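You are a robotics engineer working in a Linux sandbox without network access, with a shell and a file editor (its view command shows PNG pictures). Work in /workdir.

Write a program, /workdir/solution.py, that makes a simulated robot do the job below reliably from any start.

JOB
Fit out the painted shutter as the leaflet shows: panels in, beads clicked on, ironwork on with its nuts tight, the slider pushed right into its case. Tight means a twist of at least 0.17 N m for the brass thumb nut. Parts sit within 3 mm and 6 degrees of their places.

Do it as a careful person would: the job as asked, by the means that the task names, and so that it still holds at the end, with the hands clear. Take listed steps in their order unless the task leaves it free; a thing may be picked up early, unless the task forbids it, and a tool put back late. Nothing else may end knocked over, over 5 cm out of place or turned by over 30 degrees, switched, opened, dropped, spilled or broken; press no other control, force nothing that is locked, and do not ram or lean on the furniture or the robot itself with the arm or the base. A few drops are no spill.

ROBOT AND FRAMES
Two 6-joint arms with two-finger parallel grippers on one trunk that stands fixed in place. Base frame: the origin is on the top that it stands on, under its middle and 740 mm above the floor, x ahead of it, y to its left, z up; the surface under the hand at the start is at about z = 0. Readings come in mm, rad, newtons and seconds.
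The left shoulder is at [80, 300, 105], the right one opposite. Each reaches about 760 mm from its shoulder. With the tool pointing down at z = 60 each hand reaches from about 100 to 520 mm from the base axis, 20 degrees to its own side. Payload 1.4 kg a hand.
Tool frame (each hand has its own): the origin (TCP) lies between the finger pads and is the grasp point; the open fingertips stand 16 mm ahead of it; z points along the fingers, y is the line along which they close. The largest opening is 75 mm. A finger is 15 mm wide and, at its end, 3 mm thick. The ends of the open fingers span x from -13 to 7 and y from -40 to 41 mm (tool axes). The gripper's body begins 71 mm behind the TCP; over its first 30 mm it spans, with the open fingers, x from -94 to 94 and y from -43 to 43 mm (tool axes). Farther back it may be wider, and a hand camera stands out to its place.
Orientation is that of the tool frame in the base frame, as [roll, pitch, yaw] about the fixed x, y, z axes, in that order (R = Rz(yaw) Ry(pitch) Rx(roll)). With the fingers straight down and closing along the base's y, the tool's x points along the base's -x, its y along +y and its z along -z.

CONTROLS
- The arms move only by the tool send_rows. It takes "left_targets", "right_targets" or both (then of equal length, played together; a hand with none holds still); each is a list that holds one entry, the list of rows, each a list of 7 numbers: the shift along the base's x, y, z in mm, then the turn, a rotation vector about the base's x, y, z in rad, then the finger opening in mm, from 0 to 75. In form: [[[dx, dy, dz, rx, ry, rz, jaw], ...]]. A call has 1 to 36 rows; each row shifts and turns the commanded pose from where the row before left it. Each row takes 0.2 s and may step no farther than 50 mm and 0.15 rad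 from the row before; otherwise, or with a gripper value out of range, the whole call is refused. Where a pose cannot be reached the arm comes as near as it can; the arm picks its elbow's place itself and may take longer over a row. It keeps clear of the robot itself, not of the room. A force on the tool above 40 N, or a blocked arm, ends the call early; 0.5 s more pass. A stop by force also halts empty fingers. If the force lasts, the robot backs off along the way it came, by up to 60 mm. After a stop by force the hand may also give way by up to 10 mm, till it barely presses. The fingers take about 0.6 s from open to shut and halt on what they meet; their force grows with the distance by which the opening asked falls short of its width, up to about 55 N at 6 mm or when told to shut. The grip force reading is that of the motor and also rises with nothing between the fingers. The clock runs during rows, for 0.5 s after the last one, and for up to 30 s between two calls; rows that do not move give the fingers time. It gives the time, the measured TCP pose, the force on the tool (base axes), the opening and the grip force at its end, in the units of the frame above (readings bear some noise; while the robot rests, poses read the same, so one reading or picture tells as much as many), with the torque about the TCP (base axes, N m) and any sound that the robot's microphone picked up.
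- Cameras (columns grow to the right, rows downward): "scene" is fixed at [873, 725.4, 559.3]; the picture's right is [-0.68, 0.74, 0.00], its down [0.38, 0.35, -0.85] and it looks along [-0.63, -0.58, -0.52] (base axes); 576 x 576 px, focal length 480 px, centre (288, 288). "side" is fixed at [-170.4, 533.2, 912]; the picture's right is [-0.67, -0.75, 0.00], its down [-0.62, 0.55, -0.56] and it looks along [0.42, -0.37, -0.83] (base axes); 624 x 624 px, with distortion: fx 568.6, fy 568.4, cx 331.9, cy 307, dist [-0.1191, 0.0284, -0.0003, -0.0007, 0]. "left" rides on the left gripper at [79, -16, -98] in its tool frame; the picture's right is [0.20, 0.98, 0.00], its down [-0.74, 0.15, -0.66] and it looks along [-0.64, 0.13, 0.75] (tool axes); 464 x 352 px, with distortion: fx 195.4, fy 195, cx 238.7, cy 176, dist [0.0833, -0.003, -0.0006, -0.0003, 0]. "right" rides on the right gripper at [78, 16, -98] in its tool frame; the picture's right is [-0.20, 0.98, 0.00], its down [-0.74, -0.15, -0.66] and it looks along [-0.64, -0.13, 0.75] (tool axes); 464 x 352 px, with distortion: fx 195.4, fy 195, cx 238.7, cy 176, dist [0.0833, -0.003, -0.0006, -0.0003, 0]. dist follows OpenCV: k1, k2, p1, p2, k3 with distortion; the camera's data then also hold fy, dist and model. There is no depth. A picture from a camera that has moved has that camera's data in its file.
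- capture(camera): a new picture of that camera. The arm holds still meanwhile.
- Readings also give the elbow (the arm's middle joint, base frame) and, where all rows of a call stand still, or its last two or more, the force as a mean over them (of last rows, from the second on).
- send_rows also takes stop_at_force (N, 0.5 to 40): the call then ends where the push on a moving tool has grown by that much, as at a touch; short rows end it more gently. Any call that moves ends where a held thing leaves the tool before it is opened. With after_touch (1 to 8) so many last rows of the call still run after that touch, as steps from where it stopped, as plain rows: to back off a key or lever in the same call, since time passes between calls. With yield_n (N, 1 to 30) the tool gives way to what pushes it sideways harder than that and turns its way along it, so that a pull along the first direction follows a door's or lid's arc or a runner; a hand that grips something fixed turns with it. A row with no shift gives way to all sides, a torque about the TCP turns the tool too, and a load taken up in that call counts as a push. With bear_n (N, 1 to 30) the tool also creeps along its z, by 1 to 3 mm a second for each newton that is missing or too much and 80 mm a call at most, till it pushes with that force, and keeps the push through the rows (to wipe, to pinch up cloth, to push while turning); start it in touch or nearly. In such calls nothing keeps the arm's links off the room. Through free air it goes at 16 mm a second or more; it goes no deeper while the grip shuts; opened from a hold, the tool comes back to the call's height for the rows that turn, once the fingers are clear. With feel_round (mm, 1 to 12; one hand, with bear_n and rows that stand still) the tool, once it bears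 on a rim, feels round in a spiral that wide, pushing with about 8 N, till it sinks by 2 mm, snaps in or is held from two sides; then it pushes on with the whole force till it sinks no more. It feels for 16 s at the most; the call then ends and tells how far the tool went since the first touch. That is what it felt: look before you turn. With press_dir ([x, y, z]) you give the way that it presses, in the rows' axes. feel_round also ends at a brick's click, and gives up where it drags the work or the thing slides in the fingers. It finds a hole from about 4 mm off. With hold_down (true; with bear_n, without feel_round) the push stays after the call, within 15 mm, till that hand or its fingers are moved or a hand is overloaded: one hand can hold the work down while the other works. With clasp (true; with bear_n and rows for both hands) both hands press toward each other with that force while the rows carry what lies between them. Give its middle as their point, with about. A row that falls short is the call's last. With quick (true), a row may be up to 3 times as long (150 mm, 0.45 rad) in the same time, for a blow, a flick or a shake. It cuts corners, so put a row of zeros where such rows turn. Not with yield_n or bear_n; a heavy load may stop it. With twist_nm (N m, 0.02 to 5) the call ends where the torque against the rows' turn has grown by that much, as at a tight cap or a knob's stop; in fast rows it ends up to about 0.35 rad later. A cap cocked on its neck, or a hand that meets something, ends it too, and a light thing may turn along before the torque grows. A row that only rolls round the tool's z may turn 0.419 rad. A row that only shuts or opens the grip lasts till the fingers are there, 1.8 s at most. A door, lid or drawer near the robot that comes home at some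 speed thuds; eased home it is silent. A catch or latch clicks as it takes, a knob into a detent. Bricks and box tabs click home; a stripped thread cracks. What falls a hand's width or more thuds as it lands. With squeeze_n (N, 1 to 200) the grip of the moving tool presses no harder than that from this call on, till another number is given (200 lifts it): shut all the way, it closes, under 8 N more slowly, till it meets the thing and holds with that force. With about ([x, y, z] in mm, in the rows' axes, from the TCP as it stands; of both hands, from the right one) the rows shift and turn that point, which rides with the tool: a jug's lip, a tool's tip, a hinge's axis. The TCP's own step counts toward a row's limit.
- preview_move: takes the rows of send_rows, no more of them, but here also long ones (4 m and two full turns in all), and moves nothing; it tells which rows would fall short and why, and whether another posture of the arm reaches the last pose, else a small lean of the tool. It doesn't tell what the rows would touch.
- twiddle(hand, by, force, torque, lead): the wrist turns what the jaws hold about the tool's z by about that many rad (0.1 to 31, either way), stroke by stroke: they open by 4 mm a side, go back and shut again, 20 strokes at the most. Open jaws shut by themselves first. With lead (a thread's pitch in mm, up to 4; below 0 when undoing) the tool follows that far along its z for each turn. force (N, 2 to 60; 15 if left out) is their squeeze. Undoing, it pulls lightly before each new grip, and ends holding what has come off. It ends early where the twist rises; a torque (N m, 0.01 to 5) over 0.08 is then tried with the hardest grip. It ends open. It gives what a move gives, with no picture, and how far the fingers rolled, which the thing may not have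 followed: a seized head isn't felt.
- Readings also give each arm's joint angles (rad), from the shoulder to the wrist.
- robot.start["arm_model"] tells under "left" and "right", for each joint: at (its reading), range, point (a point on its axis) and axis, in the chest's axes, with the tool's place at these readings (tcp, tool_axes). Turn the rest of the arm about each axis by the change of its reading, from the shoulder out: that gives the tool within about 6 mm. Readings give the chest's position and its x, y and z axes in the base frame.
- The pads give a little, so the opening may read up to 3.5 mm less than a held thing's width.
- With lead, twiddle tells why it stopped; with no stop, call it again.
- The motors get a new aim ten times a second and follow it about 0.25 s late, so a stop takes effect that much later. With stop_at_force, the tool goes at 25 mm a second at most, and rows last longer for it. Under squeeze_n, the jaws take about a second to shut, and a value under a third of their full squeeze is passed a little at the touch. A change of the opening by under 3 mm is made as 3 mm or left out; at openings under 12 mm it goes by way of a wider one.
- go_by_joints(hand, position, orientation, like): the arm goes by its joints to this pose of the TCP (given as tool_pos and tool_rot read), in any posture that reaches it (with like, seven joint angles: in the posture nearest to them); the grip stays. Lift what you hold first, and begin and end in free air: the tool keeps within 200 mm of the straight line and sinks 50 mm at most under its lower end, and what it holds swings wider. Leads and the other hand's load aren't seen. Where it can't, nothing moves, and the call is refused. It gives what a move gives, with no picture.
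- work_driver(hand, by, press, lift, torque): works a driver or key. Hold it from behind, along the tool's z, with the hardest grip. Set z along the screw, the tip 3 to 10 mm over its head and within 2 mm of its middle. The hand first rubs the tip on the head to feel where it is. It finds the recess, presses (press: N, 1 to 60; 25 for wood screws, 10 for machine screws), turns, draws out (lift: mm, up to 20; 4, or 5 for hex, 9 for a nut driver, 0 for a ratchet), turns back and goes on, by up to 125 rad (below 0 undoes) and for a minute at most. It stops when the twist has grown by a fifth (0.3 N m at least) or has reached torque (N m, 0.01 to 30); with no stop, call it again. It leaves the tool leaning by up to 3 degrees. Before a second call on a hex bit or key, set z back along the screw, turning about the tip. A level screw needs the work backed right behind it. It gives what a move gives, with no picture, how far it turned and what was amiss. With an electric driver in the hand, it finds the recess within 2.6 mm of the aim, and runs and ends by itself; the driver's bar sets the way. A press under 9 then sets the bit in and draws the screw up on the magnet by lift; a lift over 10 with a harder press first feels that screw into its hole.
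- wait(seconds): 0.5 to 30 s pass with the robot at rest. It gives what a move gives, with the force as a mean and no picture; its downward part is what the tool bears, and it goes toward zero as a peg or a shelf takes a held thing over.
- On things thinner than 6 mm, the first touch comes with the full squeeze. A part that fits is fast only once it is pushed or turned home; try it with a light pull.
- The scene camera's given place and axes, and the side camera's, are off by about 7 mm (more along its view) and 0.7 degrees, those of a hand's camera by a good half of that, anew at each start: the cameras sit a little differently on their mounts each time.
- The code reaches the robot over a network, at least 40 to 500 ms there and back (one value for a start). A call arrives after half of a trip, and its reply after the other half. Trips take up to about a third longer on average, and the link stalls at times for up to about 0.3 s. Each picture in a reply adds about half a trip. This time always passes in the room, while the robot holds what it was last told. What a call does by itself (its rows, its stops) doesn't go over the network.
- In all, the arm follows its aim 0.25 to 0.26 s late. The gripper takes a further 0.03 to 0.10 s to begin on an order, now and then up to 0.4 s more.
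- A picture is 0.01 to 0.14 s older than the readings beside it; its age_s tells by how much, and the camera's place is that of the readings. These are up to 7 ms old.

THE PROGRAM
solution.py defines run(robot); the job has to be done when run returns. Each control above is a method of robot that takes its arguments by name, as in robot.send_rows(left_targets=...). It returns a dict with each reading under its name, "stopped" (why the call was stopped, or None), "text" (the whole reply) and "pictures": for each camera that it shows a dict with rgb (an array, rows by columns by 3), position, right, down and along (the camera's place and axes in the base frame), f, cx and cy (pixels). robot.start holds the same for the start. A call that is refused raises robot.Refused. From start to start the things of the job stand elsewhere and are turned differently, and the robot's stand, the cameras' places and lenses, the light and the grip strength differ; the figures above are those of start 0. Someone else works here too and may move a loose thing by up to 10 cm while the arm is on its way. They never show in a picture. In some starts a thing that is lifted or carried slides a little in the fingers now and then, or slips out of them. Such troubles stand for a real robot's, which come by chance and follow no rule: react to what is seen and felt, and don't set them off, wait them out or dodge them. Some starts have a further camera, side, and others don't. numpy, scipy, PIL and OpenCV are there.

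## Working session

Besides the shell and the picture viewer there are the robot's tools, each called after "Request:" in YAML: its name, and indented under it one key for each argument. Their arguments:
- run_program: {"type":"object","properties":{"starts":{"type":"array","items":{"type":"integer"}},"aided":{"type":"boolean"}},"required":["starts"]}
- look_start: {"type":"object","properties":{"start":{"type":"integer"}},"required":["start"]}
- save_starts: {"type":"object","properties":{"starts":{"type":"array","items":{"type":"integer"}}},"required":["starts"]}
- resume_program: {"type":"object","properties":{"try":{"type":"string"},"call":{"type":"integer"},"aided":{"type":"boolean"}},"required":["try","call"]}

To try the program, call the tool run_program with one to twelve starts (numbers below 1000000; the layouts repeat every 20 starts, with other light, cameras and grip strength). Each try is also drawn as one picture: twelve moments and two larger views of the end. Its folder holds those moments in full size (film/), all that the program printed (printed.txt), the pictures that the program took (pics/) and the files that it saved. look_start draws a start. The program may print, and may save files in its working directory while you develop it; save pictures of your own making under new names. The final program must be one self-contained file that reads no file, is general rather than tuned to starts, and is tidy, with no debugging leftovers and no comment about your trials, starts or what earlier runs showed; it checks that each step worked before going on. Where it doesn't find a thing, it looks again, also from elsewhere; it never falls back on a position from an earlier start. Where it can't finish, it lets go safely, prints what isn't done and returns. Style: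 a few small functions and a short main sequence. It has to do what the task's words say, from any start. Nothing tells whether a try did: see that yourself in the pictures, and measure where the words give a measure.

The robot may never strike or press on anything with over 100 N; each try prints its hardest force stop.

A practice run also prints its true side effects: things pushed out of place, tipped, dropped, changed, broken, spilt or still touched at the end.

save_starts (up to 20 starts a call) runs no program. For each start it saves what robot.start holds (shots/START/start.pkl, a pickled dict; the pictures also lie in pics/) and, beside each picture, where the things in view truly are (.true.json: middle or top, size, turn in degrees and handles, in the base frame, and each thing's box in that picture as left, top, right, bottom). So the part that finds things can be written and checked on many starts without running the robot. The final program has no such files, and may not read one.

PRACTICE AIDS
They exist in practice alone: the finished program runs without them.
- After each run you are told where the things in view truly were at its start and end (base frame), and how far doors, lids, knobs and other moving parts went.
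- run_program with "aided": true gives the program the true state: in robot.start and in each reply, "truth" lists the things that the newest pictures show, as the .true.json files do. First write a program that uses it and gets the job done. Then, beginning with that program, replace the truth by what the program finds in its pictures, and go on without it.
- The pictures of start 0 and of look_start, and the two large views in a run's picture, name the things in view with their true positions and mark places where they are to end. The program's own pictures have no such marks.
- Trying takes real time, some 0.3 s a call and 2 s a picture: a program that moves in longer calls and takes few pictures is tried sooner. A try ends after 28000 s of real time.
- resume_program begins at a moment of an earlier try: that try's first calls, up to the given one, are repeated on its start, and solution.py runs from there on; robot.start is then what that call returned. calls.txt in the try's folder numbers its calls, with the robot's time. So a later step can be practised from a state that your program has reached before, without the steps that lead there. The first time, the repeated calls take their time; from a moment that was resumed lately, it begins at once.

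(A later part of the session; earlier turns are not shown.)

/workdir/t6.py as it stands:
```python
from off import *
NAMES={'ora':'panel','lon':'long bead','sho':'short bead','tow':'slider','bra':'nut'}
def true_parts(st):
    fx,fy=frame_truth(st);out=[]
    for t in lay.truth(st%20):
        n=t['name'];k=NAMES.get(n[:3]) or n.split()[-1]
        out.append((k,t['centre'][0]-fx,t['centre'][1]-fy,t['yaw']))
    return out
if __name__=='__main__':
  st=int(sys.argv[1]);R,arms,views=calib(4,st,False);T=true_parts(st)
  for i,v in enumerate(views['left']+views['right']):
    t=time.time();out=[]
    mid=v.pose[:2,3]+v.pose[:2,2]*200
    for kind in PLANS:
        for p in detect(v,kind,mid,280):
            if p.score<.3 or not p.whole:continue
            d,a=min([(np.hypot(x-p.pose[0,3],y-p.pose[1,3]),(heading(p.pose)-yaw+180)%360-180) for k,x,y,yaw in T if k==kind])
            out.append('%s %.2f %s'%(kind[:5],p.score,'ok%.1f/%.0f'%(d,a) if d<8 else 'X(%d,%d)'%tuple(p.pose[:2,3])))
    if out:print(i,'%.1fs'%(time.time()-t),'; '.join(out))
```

```bash
cd /workdir && ls; ls runs* 2>/dev/null | head -30; cat rp.py vw.py mock.py | head -330
```

```text
ba.py
cal.py
cl.py
col.py
ed.py
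exp
fing.pkl
fing.py
geo.py
jt.py
kin0.py
lay.py
lg.py
link2log.py
mk.sh
mock.py
ns.py
off.py
ortho.py
pics
replay.py
rp.py
runs
shots
solution.py
src
st.py
start0
sy.sh
t1.py
t10.py
t11.py
t12.py
t13.py
t14.py
t15.py
t16.py
t17.py
t18.py
t19.py
t2.py
t20.py
t21.py
t22.py
t23.py
t24.py
t3.py
t30.py
t31.py
t32.py
t33.py
t34.py
t4.py
t5.py
t6.py
t7.py
t8.py
t9.py
tmp
v
vw.py
002_start4
003_start4
004_start0
004_start11
004_start5
005_start1
005_start2
005_start3
006_start4
007_start0
007_start1
007_start10
007_start11
007_start15
007_start17
007_start19
007_start2
007_start3
007_start5
007_start7
007_start8
008_start0
008_start1
008_start10
008_start11
008_start15
008_start16
008_start17
008_start18
008_start19
from off import *
class Run:
    def __init__(s,run,st=None):
        s.d=lg.rundir(run,st);s.L=lg.log(run,st);s.K={k['n']:k for k in pickle.load(open(s.d+'/looks.pkl','rb'))}
    def get(s,n):
        k=s.K[n];v=View(s.L[n][2]['pictures'][k['arm']]);v.pose=k['pose'].copy();v.width=k['width'];v.rgb*=k.get('gains',1)
        arm=Arm.__new__(Arm);arm.mount=k['mount'];arm.side=1 if k['arm']=='left' else -1;arm.mask_hand(v)
        parts=[]
        for kind,pose,f in k['parts']:
            parts.append(Part(kind,pose));parts[-1].fitted=f
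        p=k['part'] and Part(*k['part'])
        return v,parts,p,(k['mount'] if k['held'] else None)
    def index(s):
        print(' '.join('%d:%s%s%.2f'%(n,k['part'][0][:2],'H' if k['held'] else '',k['part'][2]) for n,k in s.K.items() if k['part']))
def detail(v,parts,p,mount,S=2,w=None,size=(620,470),gam=.65,dots=True):
    back=inv(v.pose);scene=[(SHUTTER,back)]+[(q.shape,back@q.pose) for q in parts];which=[0]+[i+1 for i,q in enumerate(parts) if q.fitted]
    c=v.centre
    if p:
        scene.append((p.shape,(back if mount is None else inv(mount))@p.pose));which.append(len(scene)-1)
        if w:c=v.pixels(scene[-1][1][:3,3])
    S=size[0]/(w or 464);M=np.array([[S,0,size[0]/2-S*c[0]],[0,S,size[1]/2-S*c[1]]])
    im=cv2.warpAffine((255*(v.rgb/255)**gam*(.75+.25*v.free[...,None])).astype(np.uint8),M,size,flags=cv2.INTER_CUBIC)
    for i in which if dots else []:
        pts,nrm,mv,sides,fl=outline(v,*scene[i],scene,bool(p) and i==len(scene)-1);u=v.pixels(pts);off,mer=find_edges(v,u,nrm,sides,2)
        for q,o,m,n in zip(u,off,mer,nrm):
            a=tuple(np.rint(M@np.r_[q,1]).astype(int));own=p and i==len(scene)-1
            cv2.circle(im,a,1,((0,255,0) if own else (0,160,255)) if m>.35 else (255,255,0) if m>0 else (255,0,255),-1)
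            if m>0 and abs(o)>.7:cv2.line(im,a,tuple(np.rint(M@np.r_[q+o*n,1]).astype(int)),(255,255,255))
    return im
def show(r,ns,path='v/a.png',cols=3,**k):
    lg.sheet([detail(*r.get(n),**k) for n in ns],path,cols=cols,labels=ns)
if __name__=='__main__':
    r=Run(int(sys.argv[1]),int(sys.argv[2]))
    if len(sys.argv)>3: show(r,[int(a) for a in sys.argv[3].split(',')],w=int(sys.argv[4]) if len(sys.argv)>4 else None)
    else: r.index()
import sys;sys.path.insert(0,'/workdir')
from rp import *
ims=[];labels=[]
for a in sys.argv[1:]:
    run,st,n,*w=map(int,a.split(':'));r=Run(run,st)
    ims.append(detail(*r.get(n),w=w[0] if w else None));labels.append(a)
lg.sheet(ims,'v/a.png',cols=3,labels=labels)
"""dev only: kinematic stand-in for logic tests.  python mock.py START [slip_every]"""
import sys,pickle,copy,os,numpy as np,cv2
sys.path.insert(0,'/workdir')
import solution as S
from solution import *
from t6 import true_parts
from off import frame_truth
RGB=np.array([np.exp(c[0]/.45-(c[1]+c[2])/3)*np.exp([c[1],0,c[2]])-8 for c in COLOURS]);RGB[BENCH]=(110,95,78);RGB[STEEL]=(190,190,195);RGB[BLACK]=(40,40,40)
class Mock:
    class Refused(Exception):pass
    def __init__(s,st,slip=0):
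        s.start=pickle.load(open(f'/workdir/shots/{st}/start.pkl','rb'));s.state={k:v for k,v in s.start.items() if k!='pictures'}
        s.W=shift(*frame_truth(st),0);s.arms={n:Arm(s,n,set()) for n in('left','right')};s.T={n:a.foot@a.reading() for n,a in s.arms.items()}
        s.parts=[Part(k,spot(x,y,ground(np.array([[x,y,0.]]))[0],yaw+(90 if k=='short bead' else 0))) for k,x,y,yaw in true_parts(st)]
        s.parts+=[Part('nut',spot(x,-418,9)) for x in(-25,31,87,143)]
        for p in s.parts:
            if st in(2,19) and p.kind=='short bead' and p.pose[0,3]<-150:p.pose=resting(p.shape,spot(-170,140,0,90)@rolled(p.kind,90),[])[0]
        s.held={n:None for n in s.arms};s.w={n:75. for n in s.arms};s.t=0;s.slip=slip;s.picks=0;s.turned=0;s.rng=np.random.default_rng(st);s.doom=None
    def reply(s,**k):
        for n,T in s.T.items():
            s.state.update({n+'_tool_pos':T[:3,3].tolist(),n+'_tool_rot':Rotation.from_matrix(T[:3,:3]).as_euler('xyz').tolist(),n+'_gripper_width':s.w[n]})
        return {**s.state,'stopped':None,'text':'','time_s':s.t,**k}
    def drop(s,n,tumble=False):
        p=s.held[n][0];s.held[n]=None
        if min(norm((p.pose-q)[:3,3]) for q in STEPS[p.kind])<7 and p.pose[2,2]>.9:
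            p.pose=min((v for q in STEPS[p.kind] for v in variants(p.kind,q)),key=lambda v:apart(v,p.pose));return
        roll=stance(p.kind,p.pose) if not tumble else s.rng.choice((0,*ROLLS.get(p.kind,())))
        print('   mock drop',p.kind,roll,p.middle()) if tumble or roll else 0
        p.pose=resting(p.shape,spot(*p.middle()[:2],0,heading(p.pose)+tumble*s.rng.uniform(-40,40))@laid(p.kind,roll),[q for q in s.parts if q is not p])[-1]
    def send_rows(s,**k):
        n='left' if 'left_targets' in k else 'right';rows=k[n+'_targets'][0];out={};assert 1<=len(rows)<=36
        for r in rows:
            q=3 if k.get('quick') else 1
            if norm(r[:3])>50*q or norm(r[3:6])>.15*q:raise s.Refused('row too long')
            T=s.T[n].copy();T[:3,3]+=r[:3];T[:3,:3]=cv2.Rodrigues(np.array(r[3:6]))[0]@T[:3,:3];s.T[n]=T;s.t+=.2;tool=inv(s.W)@T
            if s.held[n]:
                p=s.held[n][0];q=min(STEPS[p.kind],key=lambda q:norm((q-p.pose)[:3,3]));d=(tool@s.held[n][1]-q)[:3,3];out_,_,last=ENTRIES[p.kind];last=last*(s.turned<1)
                if norm(d)<16 and d@out_<last:T[:3,3]+=out_*(last-d@out_);tool=inv(s.W)@T
            if slack(inverse(inv(s.arms[n].foot)@T))<-.01:print('   unreachable row',inverse(inv(s.arms[n].foot)@T).round(2))
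            if r[6]==0 and not s.held[n]:
                s.w[n]=0
                for p in s.parts:
                    for g in GRIPS[p.kind]:
                        if norm((p.pose@g.pose-tool)[:3,3])<6 and abs((p.pose@g.pose)[:3,1]@tool[:3,1])>.95:s.held[n]=(p,inv(tool)@p.pose);s.w[n]=g.width-1
                if 'squeeze_n' not in k:
                    s.picks+=1;s.turned=0;s.doom=int(s.rng.integers(3,14)) if s.slip and s.picks%s.slip==0 else None
            elif r[6]>0:
                s.w[n]=r[6]
                if s.held[n]:s.drop(n)
            if s.held[n]:
                s.held[n][0].pose=tool@s.held[n][1]
                if s.doom is not None:
                    s.doom-=1
                    if s.doom<0:s.drop(n,True);s.w[n]=0;s.doom=None;return s.reply(stopped='it left the tool')
                if 'twist_nm' in k:
                    s.turned-=r[5]
                    if s.turned>39:return s.reply(stopped='twist')
        s.state[n+'_moment']=[0,0,.3*(s.turned>39)]
        if k.get('bear_n',0)>17:out['heard']='snap'
        return s.reply(**out)
    def preview_move(s,**k):
        assert len(list(k.values())[0][0])<=36;s.previews=getattr(s,'previews',0)+1;return {'every row is in reach':1,'text':''}
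    def twiddle(s,**k):return s.reply(stopped='twist')
    def capture(s,camera):
        a=s.arms[camera];cam=s.T[camera]@a.given_mount;pic=dict(s.start['pictures'][camera]);pic.update(position=cam[:3,3],right=cam[:3,0],down=cam[:3,1],along=cam[:3,2])
        v=View(pic);u=np.stack(np.meshgrid(np.arange(0,464,2)+.5,np.arange(0,352,2)+.5),-1).reshape(-1,1,2)
        K=np.array([[v.focal[0],0,v.centre[0]],[0,v.focal[1],v.centre[1]],[0,0,1]]);rays=np.c_[cv2.undistortPoints(u,K,v.lens)[:,0],np.ones(len(u))]
        back=inv(cam)@s.W;_,m,nr=cast([(SHUTTER,back)]+[(p.shape,back@p.pose) for p in s.parts],rays)
        im=cv2.resize((RGB[m]*(.7+.35*abs(nr@back[:3,2]))[:,None]).reshape(176,232,3).clip(0,255).astype(np.uint8),(464,352),interpolation=cv2.INTER_LINEAR)
        for f in v.pixels(carry(inv(a.given_mount),a.fingers(s.w[camera]))):cv2.fillPoly(im,[np.rint(16*np.vstack([f,(f[-1,0],400),(f[0,0],400)])).astype(np.int32)],(25,25,25),cv2.LINE_AA,4)
        pic['rgb']=im;return {'pictures':{camera:pic}}
if __name__=='__main__':
    m=Mock(int(sys.argv[1]),int(sys.argv[2]) if len(sys.argv)>2 else 0);d=f'/workdir/tmp/mock{sys.argv[1]}';os.makedirs(d,exist_ok=True);os.chdir(d);S.say=lambda *a,end='\n':print(*a,end=end,flush=True);S.run(m)
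    print('left over:',[(p.kind,p.pose[:3,3]) for p in m.parts if min(norm((p.pose-q)[:3,3]) for q in STEPS[p.kind])>3][:4],'time',m.t,'previews',getattr(m,'previews',0))
```

View /workdir/start0/pics/000_side.png

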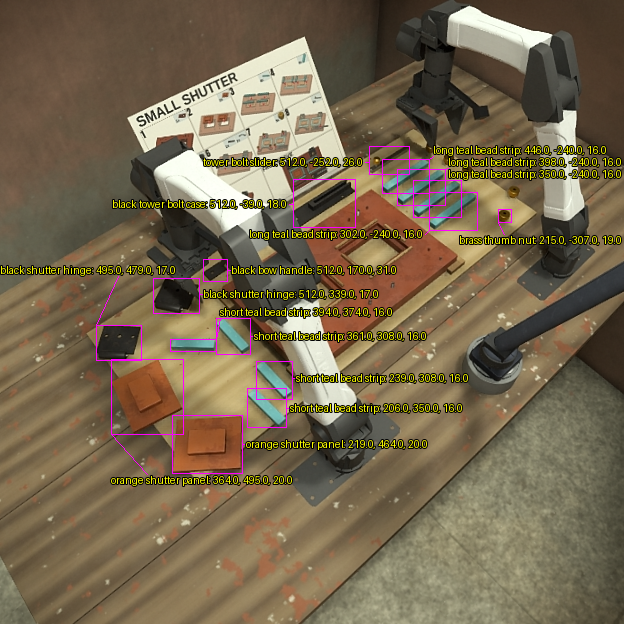

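```bash
cd /workdir && cat sy.sh ns.py t30.py cl.py jt.py; for s in 0 15; do echo == $s; grep -n -A14 "^nut" runs/010_start$s/say.txt | cut -c1-230 | grep -v "track" | head -75; done
```

```text
#!/bin/sh
# sy.sh RUN START [pattern to drop]
grep -v -E "track|search .* \[\]|^  File|^    |Traceback|${3:-zzzz}" /workdir/runs/$(printf %03d $1)_start$2/say.txt | sed -e 's/-0\.0\b/0/g; s/\b0\.0\b/0/g; s/  */ /g' | cut -c1-${W:-190}
"""ns.py RUN: nut summaries"""
import sys,glob,re
for d in sorted(glob.glob('runs/%03d_start*'%int(sys.argv[1]))):
    t=open(d+'/say.txt').read()
    print(d)
    for m in re.finditer(r'\nnut (\d+) (\w+) tilt[^\n]*-> \(([-\d.]+) ([-\d.]+) 39.7(?:(?!\nnut ).)*?stroke (\d+) (\d+)(.*?)strokes (\d+) (\w+)[^\n]*\n(?:STRIP[^\n]*\n)?\s*(\w+ \d+)',t,re.S):
        stops=m.group(7).split('\n  stop')[1:]
        last=stops[-1] if stops else ''
        last=re.sub(r'F\[[^\]]*\]|the torque grew by the amount asked|stops so far.*?N','',last);last=re.sub(' +',' ',last)
        print('  ',m.group(1),m.group(2)[0],m.group(3),m.group(4),'run',m.group(5),'stops',len(stops),m.group(9)[0],m.group(10),'|',last[:150])
import lg,numpy as np,re,sys
np.set_printoptions(precision=1,suppress=True,linewidth=200)
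run=int(sys.argv[1])
for st in map(int,sys.argv[2:]):
    L=lg.log(run,st);t=open(lg.rundir(run,st)+'/say.txt').read()
    for m in re.finditer(r'in\? (\d+) \(([^)]*)\)[^\n]*\n  stroke',t):
        n=int(m.group(1));a='left' if 'left_targets' in L[n][1] else 'right'
        p0=np.array(L[n][2][a+'_tool_pos']);s='%2d %4d %s'%(st,n,' '.join(m.group(2).split()[:3]).ljust(14))
        p=np.array(L[n+1][2][a+'_tool_pos']);exp=p+np.sum(L[n+2][1][a+'_targets'][0],0)[:3]
        r=L[n+2][2]
        s+=' | dev %s F %s M %s w%.1f %s'%(np.array(r[a+'_tool_pos'])-exp,np.array(r[a+'_force']),r[a+'_moment'],r[a+'_gripper_width'],(r['stopped'] or '')[11:17])
        print(re.sub(' +',' ',s))
"""cl.py RUN START FROM TO: calls in brief"""
import sys,pickle,re,numpy as np,lg
np.set_printoptions(precision=1,suppress=True,linewidth=200)
L=lg.log(int(sys.argv[1]),int(sys.argv[2]))
for i in range(int(sys.argv[3]),int(sys.argv[4])+1):
    n,k,r=L[i]
    if n=='capture':
        t=[(x['name'][-8:],x.get('centre')) for x in r.get('truth',[]) if len(sys.argv)>5 and sys.argv[5] in x['name']]
        print(i,'cap',k['camera'],t);continue
    a='left' if 'left_targets' in k or k.get('hand')=='left' else 'right'
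    rows=k.get(a+'_targets',[[]])[0];o={x:v for x,v in k.items() if 'targets' not in x and x!='press_dir'}
    print(i,a[0],len(rows),'d',np.sum(rows,0)[:3] if rows else '','jaw',rows[-1][6] if rows else '',o or '','t%.0f'%r['time_s'],np.array(r[a+'_tool_pos']),'F',np.array(r[a+'_force']),'M',r[a+'_moment'][2],'w',r[a+'_gripper_width'],'g',r[a+'_grip_force'],(r['stopped'] or '')[:50],r.get('heard',''))
"""jt.py RUN START FROM TO: calls with joints"""
import lg,numpy as np,sys,re
np.set_printoptions(precision=1,suppress=True,linewidth=200)
L=lg.log(int(sys.argv[1]),int(sys.argv[2]))
for n in range(int(sys.argv[3]),int(sys.argv[4])+1):
    c,k,r=L[n]
    if c=='capture':print(n,'cap');continue
    a='left' if 'left_targets' in k else 'right'
    rows=np.array(k[a+'_targets'][0])
    t=' / '.join(l for l in r.get('text','').split('\n') if 'reach' in l or 'stopped' in l)
    t=re.sub(r'; the commanded pose.*|\((left|right) hand\)|(left|right) hand out of reach, approached as far as the arm can: |\(1 is at the shoulder\)','',t)
    s=' '.join(map(str,(n,a[0],len(rows),rows.sum(0)[:6]*(1,1,1,57.3,57.3,57.3),{x[:4]:b for x,b in k.items() if 'targets' not in x and x!='press_dir'} or '',np.array(r[a+'_tool_pos']),np.delete(r[a+'_joint angles'],2).tolist(),'F',np.array(r[a+'_force']),r[a+'_gripper_width'],t[:110])))
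    print(re.sub(' +',' ',s).replace(',',''))
== 0
150:nut 470 right tilt 0 cost 3.5 (-113.4 -372.5 9.0 0.0 -0.0 0.2) -> (-185.0 -200.0 0.0 0.0 0.0 0.0)
151-  confirm 473 0.85 (0.3 0.5 -0.0 0.0 -0.0 -0.6) 0.00
152-  confirm 475 0.85 (-0.0 0.1 -0.1 0.0 -0.0 -0.5) 0.00
153-  at grip (0.3 -0.1 0.1 0.0 -0.1 0.0) width 22.9 (0.6 0.0 0.3 0.0 -0.1 0.0)
155-  set down 485 (0.3 -0.2 0.2 -0.2 0.1 0.1) F[0.4 0.6 1.8] w22.9 row 1: FORCE
156:nut 489 left tilt 0 cost 0.4 (-184.7 -200.2 0.0 0.0 0.0 0.1) -> (88.3 125.0 39.7 0.0 0.0 80.0)
157-  confirm 492 0.81 (0.1 0.4 -0.0 -0.0 0.0 -0.1) 0.00
158-  confirm 494 0.82 (0.3 -0.1 -0.0 -0.0 0.0 -0.7) 0.00
159-  at grip (0.8 -0.2 0.2 -0.0 -0.0 -0.0) width 22.6 (0.7 -0.0 -0.7 -0.2 0.1 -0.0)
163-  hover 517 (1.2 -0.3 12.2 0.0 -0.2 0.2)
164-  in? 520 (-0.8 0.4 5.1 -0.4 0.3 0.2) F[ 0.8  3.  12.5] w22.6 
165-  stroke 35 0 
166-  stop 3 -0.02 (-0.4 0.6 -0.4 0.1 -0.1 0.1) F[ 1.9 -0.1  2.3] w22.6 row 3: the torque grew by the amount asked 0.05 0.04 0.06 0.00 0.03 0.04 0.04 0.04 0.01 0.06 0.01 0.05 0.04 0.03 0.03 0.04 
167-  stop 6 -0.04 (0.5 0.1 -0.7 0.4 0.1 2.5) F[-1.7  0.7  0.3] w22.9 row 13: the torque grew by the amount asked -0.02 0.01 0.04 0.01 -0.00 0.02 -0.01 0.02 -0.00 0.07 -0.02 0.04 0.03 0.04 0.06 0.05 
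168-  stop 9 -0.00 (-0.3 0.5 -0.5 0.1 -0.0 2.4) F[ 2.2 -0.6  2.6] w22.9 row 9: the torque grew by the amount asked -0.02 -0.01 0.04 -0.02 -0.01 0.02 -0.02 -0.03 -0.01 -0.01 -0.01 -0.04 0.01 0.00 0.01 -0.02 
169-  stop 10 -0.14 (-0.8 0.2 -0.1 0.5 -0.2 0.6) F[-2.8  2.2 -0.4] w22.3 row 12: the torque grew by the amount asked 0.11 0.13 0.16 0.18 0.16 0.16 0.27 0.29 strokes 10 True {''}
170-  result 613 0.69 1.00 (0.9 0.3 0.1 -0.1 0.0 -0.1)
171:nut 613 right tilt 0 cost 0.4 (87.6 -417.8 9.0 0.0 0.0 -0.4) -> (88.3 -125.0 39.7 0.0 0.0 40.0)
172-  confirm 616 0.78 (0.6 -2.0 -0.0 0.0 0.0 1.0) 0.00
173-  confirm 618 0.65 (0.1 -0.6 -0.1 0.0 -0.0 -0.2) 0.00
174-  at grip (0.3 0.0 -0.2 0.3 0.3 0.0) width 22.3 (0.7 -0.4 -1.8 0.1 -0.0 0.1)
175-  at grip (0.0 -0.5 -0.7 0.1 -0.0 0.1) width 22.3 (-0.1 -0.5 -0.6 0.1 -0.0 -0.0)
179-  hover 640 (0.1 -0.1 13.1 0.1 0.0 -0.2)
180-  in? 643 (0.5 -0.2 5.2 -0.2 -0.6 0.2) F[ 1.1  1.6 10.8] w22.3 
181-  stroke 35 2 
182-  stop 1 -0.03 (-3.0 -1.2 3.2 0.2 -1.1 1.9) F[1.3 2.  2.6] w22.9 row 4: the torque grew by the amount asked 0.05 0.04 0.07 0.01 0.05 0.09 0.03 0.06 0.05 0.03 0.06 0.05 0.03 0.02 0.03 0.02 
183-  stop 4 0.02 (0.9 -0.9 -0.0 0.3 0.2 -0.3) F[0.2 1.4 1.3] w22.9 row 2: the torque grew by the amount asked 0.06 0.04 0.01 -0.01 0.06 -0.01 0.04 0.03 0.04 0.04 0.02 0.01 0.05 0.07 0.04 0.04 
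184-  stop 10 -0.02 (-0.7 -1.0 0.8 0.2 -0.5 2.9) F[2.  1.6 1.7] w22.9 row 4: the torque grew by the amount asked 0.02 -0.01 -0.05 0.00 -0.03 -0.04 0.06 0.01 0.00 0.01 0.01 0.03 -0.03 -0.01 0.05 0.00 
185-  stop 12 -0.00 (-16.8 -1.9 2.1 0.8 -4.2 0.6) F[ 0.8 -0.6 -0.7] w0.0 row 12: the held thing left the tool 0.04 0.11 0.20 0.30 0.40 strokes 12 True {''}
--
187:nut 736 right tilt 0 cost 3.6 (31.2 -417.4 9.0 -0.0 0.0 -0.0) -> (-185.0 0.0 0.0 0.0 0.0 0.0)
188-  confirm 738 0.88 (0.2 -0.2 -0.0 0.0 -0.0 -0.5) 0.00
189-  confirm 740 0.81 (-0.3 -0.2 -0.1 0.0 0.0 -1.8) 0.00
190-  at grip (0.1 0.3 0.1 -0.0 0.1 0.2) width 22.9 (0.2 0.5 0.4 0.1 0.2 0.1)
192-  set down 750 (-0.6 0.0 -0.5 -0.1 0.3 -0.1) F[1.  0.3 6. ] w22.9 
193:nut 754 left tilt 0 cost 0.4 (-185.6 0.0 0.0 0.0 0.0 -0.1) -> (-93.0 175.0 39.7 0.0 0.0 60.0)
194-  confirm 757 0.79 (1.2 -0.0 -0.0 -0.0 0.0 -0.2) 0.00
195-  confirm 759 0.72 (0.0 0.1 -0.0 -0.0 0.0 -0.6) 0.00
196-  at grip (0.1 0.3 0.2 -0.1 -0.0 -0.3) width 22.6 (0.1 0.3 0.5 -0.1 -0.0 -0.1)
200-  hover 775 (0.5 0.5 12.1 0.1 -0.3 0.0)
201-  in? 778 (-1.2 -0.0 6.5 0.0 0.4 -0.1) F[-1.5  1.6  7.4] w22.6 
202-  stroke 37 1 
203-  stop 3 -0.01 (-0.9 1.1 0.4 -0.1 -1.0 -3.2) F[ 1.  -0.8  1.5] w22.9 row 7: the torque grew by the amount asked 0.01 0.05 0.04 0.04 0.03 0.02 0.02 0.05 0.03 0.04 0.02 0.02 0.03 0.03 0.00 0.03 
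204-  stop 7 -0.02 (0.0 0.5 0.0 -0.2 0.2 -0.1) F[0.3 0.2 0.3] w22.3 row 2: the torque grew by the amount asked 0.04 0.06 0.02 -0.00 0.00 0.03 -0.02 0.02 0.00 0.01 0.00 0.00 0.03 0.04 -0.00 -0.01 
205-  stop 10 -0.03 (-1.2 1.6 0.3 -1.0 -0.2 -2.4) F[-0.2  0.4  0.2] w22.6 row 12: the torque grew by the amount asked 0.20 0.26 0.28 0.23 0.22 0.10 0.09 0.06 0.08 0.14 0.20 0.25 0.32 strokes 10 True {''}
206-  result 857 0.68 1.00 (0.3 0.5 0.0 0.0 -0.0 -0.0)
207:nut 857 right tilt 0 cost 0.4 (-79.4 -448.1 4.5 0.0 0.0 -0.1) -> (-93.0 15.0 39.7 0.0 0.0 100.0)
208-  confirm 860 0.70 (-0.5 0.3 0.1 -0.0 0.0 0.3) 0.00
209-  confirm 862 0.49 (-0.1 2.4 0.1 -0.0 0.0 0.3) 0.00
210-  at grip (0.6 0.3 -0.0 -0.5 0.2 -0.1) width 22.6 (1.0 -0.3 0.1 -0.3 -0.1 0.1)
214-  hover 875 (-0.4 0.2 12.5 0.1 -0.1 0.1)
215-  in? 878 (-0.2 -1.0 5.1 -0.3 -0.1 -0.0) F[-1.4  0.2 10. ] w22.6 
216-  stroke 35 1 
217-  stop 1 -0.03 (0.4 0.8 0.6 0.6 -0.2 -0.6) F[0.4 2.3 0.8] w0.0  
218-  stop 2 0.03 (0.5 0.4 0.6 0.5 -0.1 -0.6) F[1.3 2.  0.9] w0.0  
219-  stop 3 0.03 (0.4 0.2 0.0 0.5 -0.2 -0.5) F[ 0.4  1.5 -0.1] w0.0  strokes 3 False {''}
220-  TROUBLE 896 it does not sit fast in its place F[-0.2 -0.9 -0.3] w75.0 
221-  locate 0.68 904 nut 3 0.34 0.68 0.00 (-204.5 52.3 19.1 -177.0 29.7 -1.4)
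222:nut 904 left tilt 1 cost 5.9 (-204.5 52.3 19.1 -177.0 29.7 -1.4) -> (0.0 240.0 28.6 180.0 0.0 0.0)
223-  confirm 906 0.71 (0.2 0.0 -0.0 0.0 -0.0 -0.4) 0.00
224-  confirm 908 0.47 (0.3 -0.1 -0.0 0.0 -0.0 -1.0) 0.00
225-  at grip (-1.1 0.0 0.3 -0.1 -0.2 0.0) width 22.3 (-1.0 0.1 0.1 -0.1 -0.2 0.0)
227-  set down 919 (-1.1 -0.3 0.5 0.6 0.1 0.3) F[-0.6  0.6  0. ] w22.3 row 1: FORCE
228-  locate 0.85 929 nut 3 0.49 0.67 0.42 0.85 (-1.7 240.9 28.1 179.7 -1.8 -0.2)
229:nut 929 left tilt 0 cost 5.6 (-1.7 240.9 28.1 179.7 -1.8 -0.2) -> (0.0 240.0 28.6 180.0 0.0 0.0)
230-  confirm 931 0.81 (0.3 0.5 0.1 -0.0 0.0 0.9) 0.00
231-  confirm 933 0.76 (-0.4 -0.1 0.1 -0.0 0.0 -0.6) 0.00
232-  at grip (-0.6 0.1 0.7 0.1 -0.2 -0.1) width 22.3 (-1.1 0.6 1.1 -0.1 -0.1 -0.2)
234-  set down 942 (1.4 0.4 1.0 -0.0 -0.0 -0.1) F[-0.1  1.7  6.6] w22.3 
235-  locate 0.81 952 nut 3 0.46 0.80 0.42 0.81 (1.4 240.6 28.2 179.3 -1.1 -0.1)
236:nut 952 left tilt 1 cost 5.6 (1.4 240.6 28.2 179.3 -1.1 -0.1) -> (0.0 240.0 28.6 180.0 0.0 0.0)
237-  confirm 954 0.83 (0.4 0.5 0.1 -0.0 0.0 -0.0) 0.00
238-  confirm 956 0.74 (-0.3 -0.2 0.1 -0.0 0.0 -1.7) 0.00
239-  at grip (-0.5 -0.8 0.5 0.1 -0.0 -0.0) width 22.3 (-0.3 -0.2 0.6 -0.3 0.1 -0.1)
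241-  set down 968 (-1.0 0.4 1.8 0.3 -0.1 0.3) F[-0.1 -0.2  4.5] w22.3 
== 15
159:nut 480 right tilt 0 cost 3.4 (-103.6 -367.6 9.0 -0.0 -0.0 -0.0) -> (-90.0 -240.0 9.0 0.0 0.0 0.0)
160-  confirm 483 0.85 (0.5 0.1 -0.0 0.0 -0.0 -1.0) 0.00
161-  confirm 485 0.78 (0.1 -0.1 -0.1 0.0 -0.0 -0.4) 0.00
162-  at grip (0.4 0.6 0.5 -0.0 -0.2 0.3) width 22.7 (0.7 0.5 0.6 0.1 -0.1 0.2)
164-  set down 493 (0.6 0.3 -1.3 0.2 -0.0 -0.3) F[ 0.3 -0.1  2.1] w22.7 row 1: FORCE
165:nut 497 left tilt 0 cost 0.4 (-89.4 -239.7 9.0 0.0 0.0 -0.3) -> (88.3 125.0 39.7 0.0 0.0 80.0)
166-  confirm 500 0.78 (-1.2 0.5 0.1 0.0 -0.0 -0.1) 0.00
167-  confirm 502 0.84 (-0.2 -0.0 -0.0 0.0 -0.0 -2.3) 0.00
168-  at grip (-0.2 -0.0 0.5 0.2 -0.2 0.3) width 22.7 (-0.9 0.3 0.7 0.1 -0.1 0.2)
172-  hover 518 (-0.3 0.0 12.6 -0.0 0.0 -0.1)
173-  in? 521 (-0.4 0.6 5.3 -0.0 0.1 -0.3) F[-2.2  1.5 10.4] w22.7 
174-  stroke 35 1 
175-  stop 0 -0.05 (0.0 -0.3 -1.6 0.4 0.0 -1.0) F[-1.6  0.   2.4] w22.7 row 13: the torque grew by the amount asked 0.03 0.04 0.02 0.01 0.04 0.05 0.01 0.02 0.04 0.01 0.05 -0.01 0.07 0.02 0.01 0.05 
176-  stop 4 -0.01 (-0.3 0.6 0.1 -0.2 0.1 0.0) F[ 1.9 -0.1  1.7] w22.7 row 3: the torque grew by the amount asked 0.01 0.01 0.04 0.02 -0.01 0.06 0.03 0.01 0.02 0.01 0.03 0.04 0.01 0.06 0.05 0.02 
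177-  stop 7 -0.03 (-1.5 0.4 -1.1 -0.3 -0.3 2.2) F[ 0.6 -1.5  2.9] w22.7 row 4: the torque grew by the amount asked 0.05 0.04 0.04 0.03 0.01 0.04 0.02 0.04 0.02 0.02 0.03 0.03 0.06 0.02 0.04 0.02 
178-  stop 10 0.00 (1.6 0.1 -0.0 0.4 0.1 -1.0) F[0.  0.3 0.6] w22.7 row 13: the torque grew by the amount asked 0.01 -0.04 0.01 0.04 0.03 0.01 0.00 0.01 0.01 -0.01 -0.01 0.03 -0.02 0.01 -0.00 0.01 
179-  stop 11 -0.06 (-0.1 0.6 0.1 -0.1 0.1 3.3) F[ 2.4 -0.8  2.5] w22.4 row 4: the torque grew by the amount asked 0.07 0.20 0.13 0.16 0.20 0.20 0.25 0.22 0.31 0.36 strokes 11 True {''}
--
181:nut 632 right tilt 0 cost 0.7 (8.6 -405.2 9.0 0.0 0.0 0.3) -> (88.3 -125.0 39.7 0.0 0.0 40.0)
182-  confirm 635 0.77 (1.7 -1.0 -0.0 0.0 0.0 0.6) 0.00
183-  confirm 637 0.62 (0.2 -0.2 0.0 0.0 0.0 0.8) 0.00
184-  at grip (-0.2 -0.7 0.5 -0.2 0.1 -0.1) width 22.7 (-0.1 -0.8 0.5 -0.2 0.1 -0.1)
188-  hover 654 (0.3 0.3 13.0 -0.2 -0.0 -0.1)
189-  in? 657 (-0.2 -1.3 4.9 -0.0 -0.1 -0.1) F[-0.4  1.2  9.5] w22.7 
190-  stroke 34 2 
191-  stop 1 -0.06 (-2.3 0.2 3.2 -0.4 0.1 2.2) F[1.4 0.6 1.6] w22.7 row 8: the torque grew by the amount asked 0.04 -0.01 -0.03 -0.00 0.01 0.06 0.02 0.01 -0.01 0.03 0.01 0.04 0.01 0.04 -0.02 0.03 
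192-  stop 2 -0.03 (0.5 -1.1 0.5 0.4 0.5 -1.2) F[1.1 0.5 0. ] w22.7 row 11: the torque grew by the amount asked 0.02 -0.01 -0.02 0.02 0.04 0.05 0.02 0.02 -0.00 0.01 -0.02 0.00 0.04 0.08 0.03 -0.01 
193-  stop 3 -0.06 (0.1 -1.3 0.9 0.1 0.3 0.9) F[-2.8 -0.9  0.4] w22.1 row 10: the torque grew by the amount asked 0.02 0.00 -0.00 0.03 0.01 0.02 0.02 -0.05 0.00 0.02 0.03 -0.01 0.01 0.04 0.02 0.01 
194-  stop 4 -0.01 (-0.0 -1.2 1.4 -0.0 0.4 1.3) F[-1.6 -1.8 -3.3] w22.1 row 10: the torque grew by the amount asked 0.01 0.06 0.03 0.04 -0.01 -0.01 0.04 0.03 0.02 0.01 0.06 0.01 0.01 0.04 0.00 0.05 
195-  stop 9 -0.04 (0.4 0.6 -0.1 -0.3 0.4 -1.2) F[1.5 1.9 1.6] w22.4 row 8: the torque grew by the amount asked 0.03 0.05 0.06 0.03 0.04 0.02 0.05 -0.03 0.04 0.02 0.04 0.02 0.04 0.06 0.06 0.03 
--
198:nut 793 right tilt 0 cost 6.6 (87.3 -417.9 9.0 -0.0 -0.0 -0.3) -> (0.0 -240.0 9.0 0.0 0.0 45.0)
199-  confirm 795 0.85 (0.3 0.1 -0.1 0.0 0.0 1.5) 0.00
200-  confirm 797 0.82 (-0.1 -0.2 -0.2 0.0 0.0 0.1) 0.00
201-  at grip (-0.0 0.2 0.4 0.1 -0.0 -0.2) width 22.7 (-0.1 -0.1 0.2 0.1 -0.1 -0.2)
203-  set down 808 (-0.7 0.9 0.4 0.0 0.2 0.4) F[0.7 0.5 2.9] w22.7 row 1: FORCE
204:nut 812 left tilt 0 cost 3.5 (-1.1 -239.8 9.0 0.0 0.0 45.4) -> (-93.0 175.0 39.7 0.0 0.0 -80.0)
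205-  confirm 815 0.79 (1.3 -1.3 0.0 -0.0 -0.0 0.0) 0.00
206-  confirm 817 0.79 (0.9 -0.5 0.0 0.0 0.0 -1.8) 0.00
207-  at grip (-1.1 0.2 0.1 -0.1 -0.0 0.2) width 22.4 (-1.1 0.1 1.0 0.0 -0.0 0.3)
211-  hover 832 (0.9 -0.6 13.0 -0.1 -0.1 -0.3)
212-  in? 835 (0.1 -0.3 6.1 0.2 -0.0 0.1) F[-0.3  1.1  6.4] w22.4 
213-  stroke 5 1 
214-  stop 7 -0.00 (0.6 0.3 -0.2 -0.0 -0.2 1.4) F[ 0.7 -0.4 -0.2] w22.4 row 3: the torque grew by the amount asked 0.05 0.01 0.02 0.03 0.03 0.05 0.03 0.06 -0.00 0.05 -0.02 0.06 -0.02 0.00 0.06 0.01 
215-  stop 10 0.00 (0.3 0.4 0.1 -0.3 -0.1 -0.1) F[ 0.3 -0.1  0.8] w23.0 row 2: the torque grew by the amount asked 0.03 0.04 -0.01 0.05 0.04 0.03 0.04 0.05 0.06 0.01 0.00 0.05 0.04 0.06 0.04 0.06 
216-  stop 14 -0.04 (-0.0 0.3 0.1 0.3 0.2 3.0) F[ 0.8 -0.8  0.2] w22.7 row 3: the torque grew by the amount asked 0.03 0.01 0.03 0.04 0.03 0.03 0.06 0.03 0.03 0.05 0.01 0.05 0.09 0.08 0.05 0.04 
217-  stop 21 0.05 (-0.0 0.4 -0.4 -0.1 0.0 -0.2) F[ 0.8 -0.1 -0.8] w22.7 row 2: the torque grew by the amount asked -0.01 0.03 0.00 0.02 0.02 0.04 -0.01 -0.01 -0.00 0.01 0.02 0.04 0.04 0.01 0.01 0.07 
218-  stop 26 -0.01 (-0.1 0.5 0.1 -0.0 0.0 -0.5) F[ 0.2 -1.  -0.5] w22.4 row 3: the torque grew by the amount asked 0.06 0.04 0.02 0.01 -0.00 0.04 0.02 0.00 0.02 0.03 0.02 0.03 -0.00 0.06 0.02 0.03 
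--
237:nut 1456 right tilt 0 cost 3.4 (25.9 -447.6 9.0 0.0 0.0 0.3) -> (0.0 -240.0 9.0 0.0 0.0 45.0)
238-  confirm 1459 0.84 (-0.5 -0.0 0.0 0.0 -0.0 -0.1) 0.00
239-  confirm 1461 0.77 (0.2 -0.1 -0.1 0.0 0.0 -0.6) 0.00
240-  at grip (0.5 0.4 0.1 0.0 0.1 0.4) width 22.4 (0.1 -0.5 0.6 -0.1 0.2 0.1)
241-  TROUBLE 1467 it slipped out of the fingers F[ 0.1 -0.4  0.1] w0.0 row 7: the held thing left the tool
242-  locate 0.84 1474 nut 3 0.84 0.82 0.01 0.01 (15.0 -264.9 8.6 -1.3 -0.3 -0.7)
243:nut 1474 left tilt 1 cost 1.4 (15.0 -264.9 8.6 -1.3 -0.3 -0.7) -> (-93.0 15.0 39.7 -0.0 -0.0 -120.0)
244-  confirm 1477 0.84 (-0.1 0.3 0.0 -0.0 -0.0 0.5) 0.00
245-  confirm 1479 0.74 (-0.3 -0.2 0.1 -0.0 0.0 -0.3) 0.00
246-  at grip (-0.3 0.2 0.9 -0.0 -0.0 -0.0) width 22.7 (-0.2 0.4 0.1 -0.0 -0.1 -0.0)
250-  hover 1493 (0.3 -0.4 12.8 0.1 -0.0 -0.0)
251-  in? 1496 (-0.3 -0.5 4.9 -0.0 0.1 -0.0) F[ 0.   2.6 10.4] w22.7 
252-  stroke 36 1 
253-  stop 1 0.02 (-0.1 0.1 0.4 -0.3 0.3 0.2) F[-0.9 -0.3  0. ] w22.7 row 2: the torque grew by the amount asked 0.03 0.01 0.03 0.04 0.03 0.06 0.03 0.01 0.02 0.00 0.02 0.02 0.03 0.04 0.03 0.01 
254-  stop 6 -0.07 (-1.3 -0.2 0.8 0.1 -0.5 3.2) F[-0.2 -0.6  0.6] w22.7 row 8: the torque grew by the amount asked 0.03 0.08 0.02 0.06 0.01 0.05 0.03 0.03 0.03 0.04 0.02 0.03 0.01 0.02 0.06 0.06 
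255-  stop 9 -0.08 (-0.3 0.5 0.1 0.1 0.0 1.3) F[ 0.2 -0.9 -0.4] w23.0 row 4: the torque grew by the amount asked 0.02 0.03 0.01 0.03 0.07 0.02 0.05 0.05 0.03 0.08 0.03 0.03 0.04 0.02 -0.02 0.02 
256-  stop 10 -0.04 (-0.9 0.0 0.6 0.4 -0.1 2.5) F[ 1.2 -0.4  1.9] w22.7 row 5: the torque grew by the amount asked 0.01 0.02 0.02 0.01 -0.01 0.03 0.00 -0.00 -0.00 0.05 -0.02 -0.01 0.03 0.02 0.03 0.03 
257-  stop 12 0.30 (-1.2 0.4 0.6 -0.8 -0.1 -1.9) F[ 0.7 -2.2  0.8] w22.4  0.16 0.27 0.26 0.23 0.15 0.16 0.11 0.07 0.04 0.12 0.16 0.19 0.22 0.37 strokes 12 True {''}
--
259:nut 1613 right tilt 0 cost 0.4 (159.9 -412.9 9.0 -0.0 0.0 0.0) -> (-93.0 -45.0 39.7 0.0 0.0 80.0)
260-  confirm 1616 0.79 (1.5 -1.6 -0.1 0.0 0.0 -0.3) 0.00
261-  confirm 1618 0.69 (0.3 -0.5 -0.0 0.0 -0.0 -0.8) 0.00
262-  at grip (-0.0 -0.2 1.0 0.0 -0.1 -0.2) width 22.4 (-0.1 -0.5 0.7 0.1 -0.1 -0.2)
265-  SLID (-1.5 0.1 3.9 -0.0 -1.7 0.0) 0.48 0.64
267-  hover 1633 (-0.2 0.3 12.7 0.3 0.2 0.1)
268-  in? 1636 (0.5 -1.3 6.8 -0.7 -0.3 -0.1) F[-2.   0.7 11.1] w22.4 
```

```bash
cd /workdir && python t30.py 10 0 15 19 11 2 3 | cut -c1-130; python jt.py 10 0 873 884; python jt.py 10 15 1631 1642
```

```text
 0 520 -0.8 0.4 5.1 | dev [-0.5 -0.2 2.5] F [-1. -1.9 11.4] M [0.0, 0.1, 0.04] w22.3 
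 0 643 0.5 -0.2 5.2 | dev [-1.6 -0.4 2.1] F [ 1.5 -0.4 7.7] M [-0.07, -0.14, 0.03] w22.3 
 0 778 -1.2 -0.0 6.5 | dev [1.7 0.2 2.1] F [-1. -2. 13.2] M [0.04, 0.11, 0.02] w22.6 
 0 878 -0.2 -1.0 5.1 | dev [-4.5 0.9 2.1] F [-1.2 0.9 9.1] M [-0.04, -0.02, 0.03] w22.3 
15 521 -0.4 0.6 5.3 | dev [-0.2 0.3 1.6] F [-1.6 0. 2.4] M [-0.21, -0.32, -0.04] w22.7 row 13
15 657 -0.2 -1.3 4.9 | dev [-2.1 1.4 1.2] F [0.7 0.7 7.6] M [-0.1, 0.02, 0.02] w22.7 
15 835 0.1 -0.3 6.1 | dev [-0.5 0.2 1.9] F [ 1.1 0.1 10. ] M [0.03, -0.06, 0.03] w22.4 
15 1496 -0.3 -0.5 4.9 | dev [-0.6 -0.5 1.4] F [-0.6 -1.2 8.4] M [0.1, 0.06, 0.03] w22.7 
15 1636 0.5 -1.3 6.8 | dev [-8.1 1. 5.8] F [-0.7 0.6 14. ] M [0.02, -0.05, -0.03] w22.1 
19 602 -1.1 0.6 6.4 | dev [0.5 1. 2.8] F [-1.7 -0.9 10.2] M [-0.26, -0.2, 0.05] w22.1 
19 847 0.7 0.5 4.1 | dev [-1.3 -0.8 1.4] F [0.2 1. 4.7] M [0.0, -0.02, 0.01] w22.4 
19 1019 0.2 0.9 6.4 | dev [-0.4 -0.4 2. ] F [-0.8 -1.7 14.1] M [0.01, 0.23, 0.05] w22.1 
19 1114 0.7 -0.1 6.0 | dev [-1.2 -0.6 2.7] F [-0.6 -1.9 5.2] M [0.07, -0.22, 0.02] w22.1 
11 502 1.5 -1.2 6.6 | dev [0.1 2.2 2.3] F [-0.4 -3. 8.3] M [0.11, 0.25, 0.06] w22.3 
11 637 0.4 -1.7 5.5 | dev [11.5 13. -1.4] F [5.4 1.7 4.9] M [0.15, 0.32, -0.04] w22.2 row 9 
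 2 572 -2.0 0.2 6.1 | dev [0.2 1.4 2.1] F [-0.5 -0.9 10.4] M [-0.22, 0.07, 0.08] w22.4 
 2 772 0.3 -0.0 5.8 | dev [-2.5 0.3 1.7] F [-0.8 0.7 8.6] M [-0.21, 0.0, 0.05] w22.4 
 2 1000 0.0 0.4 6.8 | dev [-0.5 -0.4 2.4] F [-2.8 -2.6 15.7] M [-0.08, 0.17, 0.04] w22.4 
 2 1109 0.2 0.2 5.2 | dev [-0.8 0. 2. ] F [-0.8 0.6 6.6] M [0.01, -0.07, 0.03] w22.4 
 2 1238 0.3 -1.2 7.1 | dev [-3.1 1.5 2.1] F [-0.6 -2.6 0.4] M [0.14, -0.03, 0.0] w22.4 row 11
 3 565 0.2 -1.7 6.4 | dev [0.5 1.1 5.3] F [-1. 0.4 -0.1] M [0.09, 0.15, -0.06] w22.4 row 12
 3 703 -0.5 -2.7 4.6 | dev [-0.6 -2.9 6.1] F [1.3 2.1 4.1] M [0.07, 0.04, -0.06] w22.4 row 4 
 3 982 -0.1 -1.1 6.5 | dev [ 1.6 -0.6 1.5] F [-0.2 -1.9 7.5] M [-0.02, 0.05, 0.04] w22.4 
 3 1124 -0.8 1.2 5.4 | dev [ 0.5 -1.9 2.4] F [ 0.5 -0.8 4.9] M [-0.24, 0.31, 0.04] w22.7 
 3 1474 -0.3 -0.6 6.2 | dev [-0.8 -0.6 2.7] F [-0.1 -1.5 8.3] M [-0.08, -0.05, 0.06] w22.4 
873 r 2 [ 0.4 0.3 2.7 0.1 -0.3 -0.1] [227.2 91. 90.2] [1.255 0.485 1.358 1.236 1.545 -1.873] F [0.3 1.2 0.1] 22.6 
874 cap
875 r 2 [ 0.9 -0.9 -2.4 -0.2 -0.1 -0.2] [228. 89.6 87.8] [1.253 0.483 1.368 1.229 1.545 -1.873] F [ 0.7 1. -1. ] 22.6 
876 r 1 [-0. 0.6 -4. -0.1 -0.1 -0.1] {'stop': 12} [227.8 90.5 86.2] [1.255 0.487 1.374 1.22 1.55 -1.871] F [ 0.1 -0.6 -1.4] 22.6 
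877 r 1 [ 0.1 -0.1 -9.7 0.1 0.2 -0.2] {'stop': 14} [228.9 90.2 80.7] [1.253 0.485 1.396 1.194 1.55 -1.869] F [-0.4 0. 9.3] 22.6 
878 r 6 [0. 0. 0. 0. 0. 0.] {'bear': 10} [228.8 90.2 80.4] [1.253 0.487 1.396 1.194 1.55 -1.869] F [-1.4 0.2 10. ] 22.6 
879 r 6 [0. 0. 0. 0. 0. 0.] {'bear': 1} [229.4 90.5 81.2] [1.253 0.489 1.391 1.199 1.552 -1.869] F [-0.6 0.2 4.7] 22.6 
880 r 13 [ 2.3 0.4 -3.5 1.7 13. -231.8] {'sque': 45 'twis': 0.1 'quic': True} [227.2 91.8 79.8] [1.054 0.482 1.419 1.189 1.522 1.976] F [-1.2 0.9 9.1] 22.3 
881 r 14 [ -4. -0.6 0.8 -1.9 -13.8 237.6] {'quic': True} [227. 88.8 75.9] [1.257 0.468 1.443 1.169 1.559 -1.962] F [0.8 3.2 0.5] 36.3 
882 r 13 [ 4.6 2.2 1.6 1.9 13.3 -230.3] {'sque': 45 'twis': 0.1 'quic': True} [231.9 91.9 77. ] [1.051 0.518 1.367 1.21 1.552 1.848] F [0.4 2.3 0.8] 0.0 
883 r 14 [ -4. -0.7 1. -1.7 -13.4 230.6] {'quic': True} [228.1 90.9 77.7] [1.255 0.475 1.428 1.176 1.56 -1.962] F [1. 1.8 0.8] 36.0 
884 r 2 [-0.5 -0.6 0.9 0.1 -0. 0.3] [227.4 89.9 78.1] [1.257 0.468 1.436 1.173 1.56 -1.965] F [-0.4 0.9 -0.3] 36.0 
1631 r 2 [ 2.9 0.1 -2.9 0.2 -2.4 -0.1] [194.7 57.8 84.6] [1.325 0.419 1.478 1.29 1.576 -1.84] F [ 0.9 -0.1 -0.2] 22.4 
1632 cap
1633 r 2 [-1.3 0.2 -2.7 0.1 -0.4 -0. ] [193.2 57.9 82.2] [1.328 0.417 1.487 1.279 1.576 -1.838] F [0.8 1.3 0.3] 22.4 
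1634 r 1 [ 0.1 0.1 -4.3 0.1 -0.4 -0.1] {'stop': 12} [192.9 58.1 78.9] [1.333 0.417 1.503 1.262 1.587 -1.827] F [ 0.4 0.8 -0.3] 22.4 
1635 r 1 [ 0.3 0. -8.3 0.1 0.2 0.2] {'stop': 14} [194.3 58.2 76.1] [1.335 0.414 1.522 1.239 1.595 -1.827] F [-1.7 0. 11.2] 22.4 
1636 r 6 [0. 0. 0. 0. 0. 0.] {'bear': 10} [194.4 58.2 76.1] [1.335 0.414 1.522 1.239 1.597 -1.827] F [-2. 0.7 11.1] 22.4 
1637 r 6 [0. 0. 0. 0. 0. 0.] {'bear': 1} [194.7 58.5 76.6] [1.333 0.414 1.518 1.241 1.597 -1.827] F [ 0.2 -1.6 2.9] 22.4 
1638 r 12 [ -2.8 -0.5 -6.5 -7.1 -6.2 -212.6] {'sque': 45 'twis': 0.1 'quic': True} [183.8 59. 75.9] [1.1 0.463 1.459 1.286 1.52 1.642] F [-0.7 0.6 14. ] 22.1 
1639 r 13 [ -0.2 -0.1 -0.8 7.1 8.8 216.7] {'quic': True} [191.1 58.1 66.8] [1.321 0.417 1.546 1.227 1.553 -1.909] F [0.2 1.5 0.9] 36.1 
1640 r 13 [ 0.5 -0.5 2.5 -7.6 -9.7 -230.6] {'sque': 45 'twis': 0.1 'quic': True} [191.8 56.8 69.9] [1.1 0.426 1.527 1.251 1.552 1.892] F [1.4 1.4 0.7] 0.0 
1641 r 14 [ 0. 0.3 -0.1 7.6 9.4 230.7] {'quic': True} [191.6 56.7 69.7] [1.321 0.408 1.548 1.23 1.559 -1.911] F [ 0.9 1. -0.5] 36.1 
1642 r 2 [ 0.1 1.2 -0.4 -0.1 0.1 0.1] [192.2 57.6 70.1] [1.321 0.41 1.545 1.229 1.559 -1.911] F [ 0.7 -0.8 -0.5] 36.1 
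```

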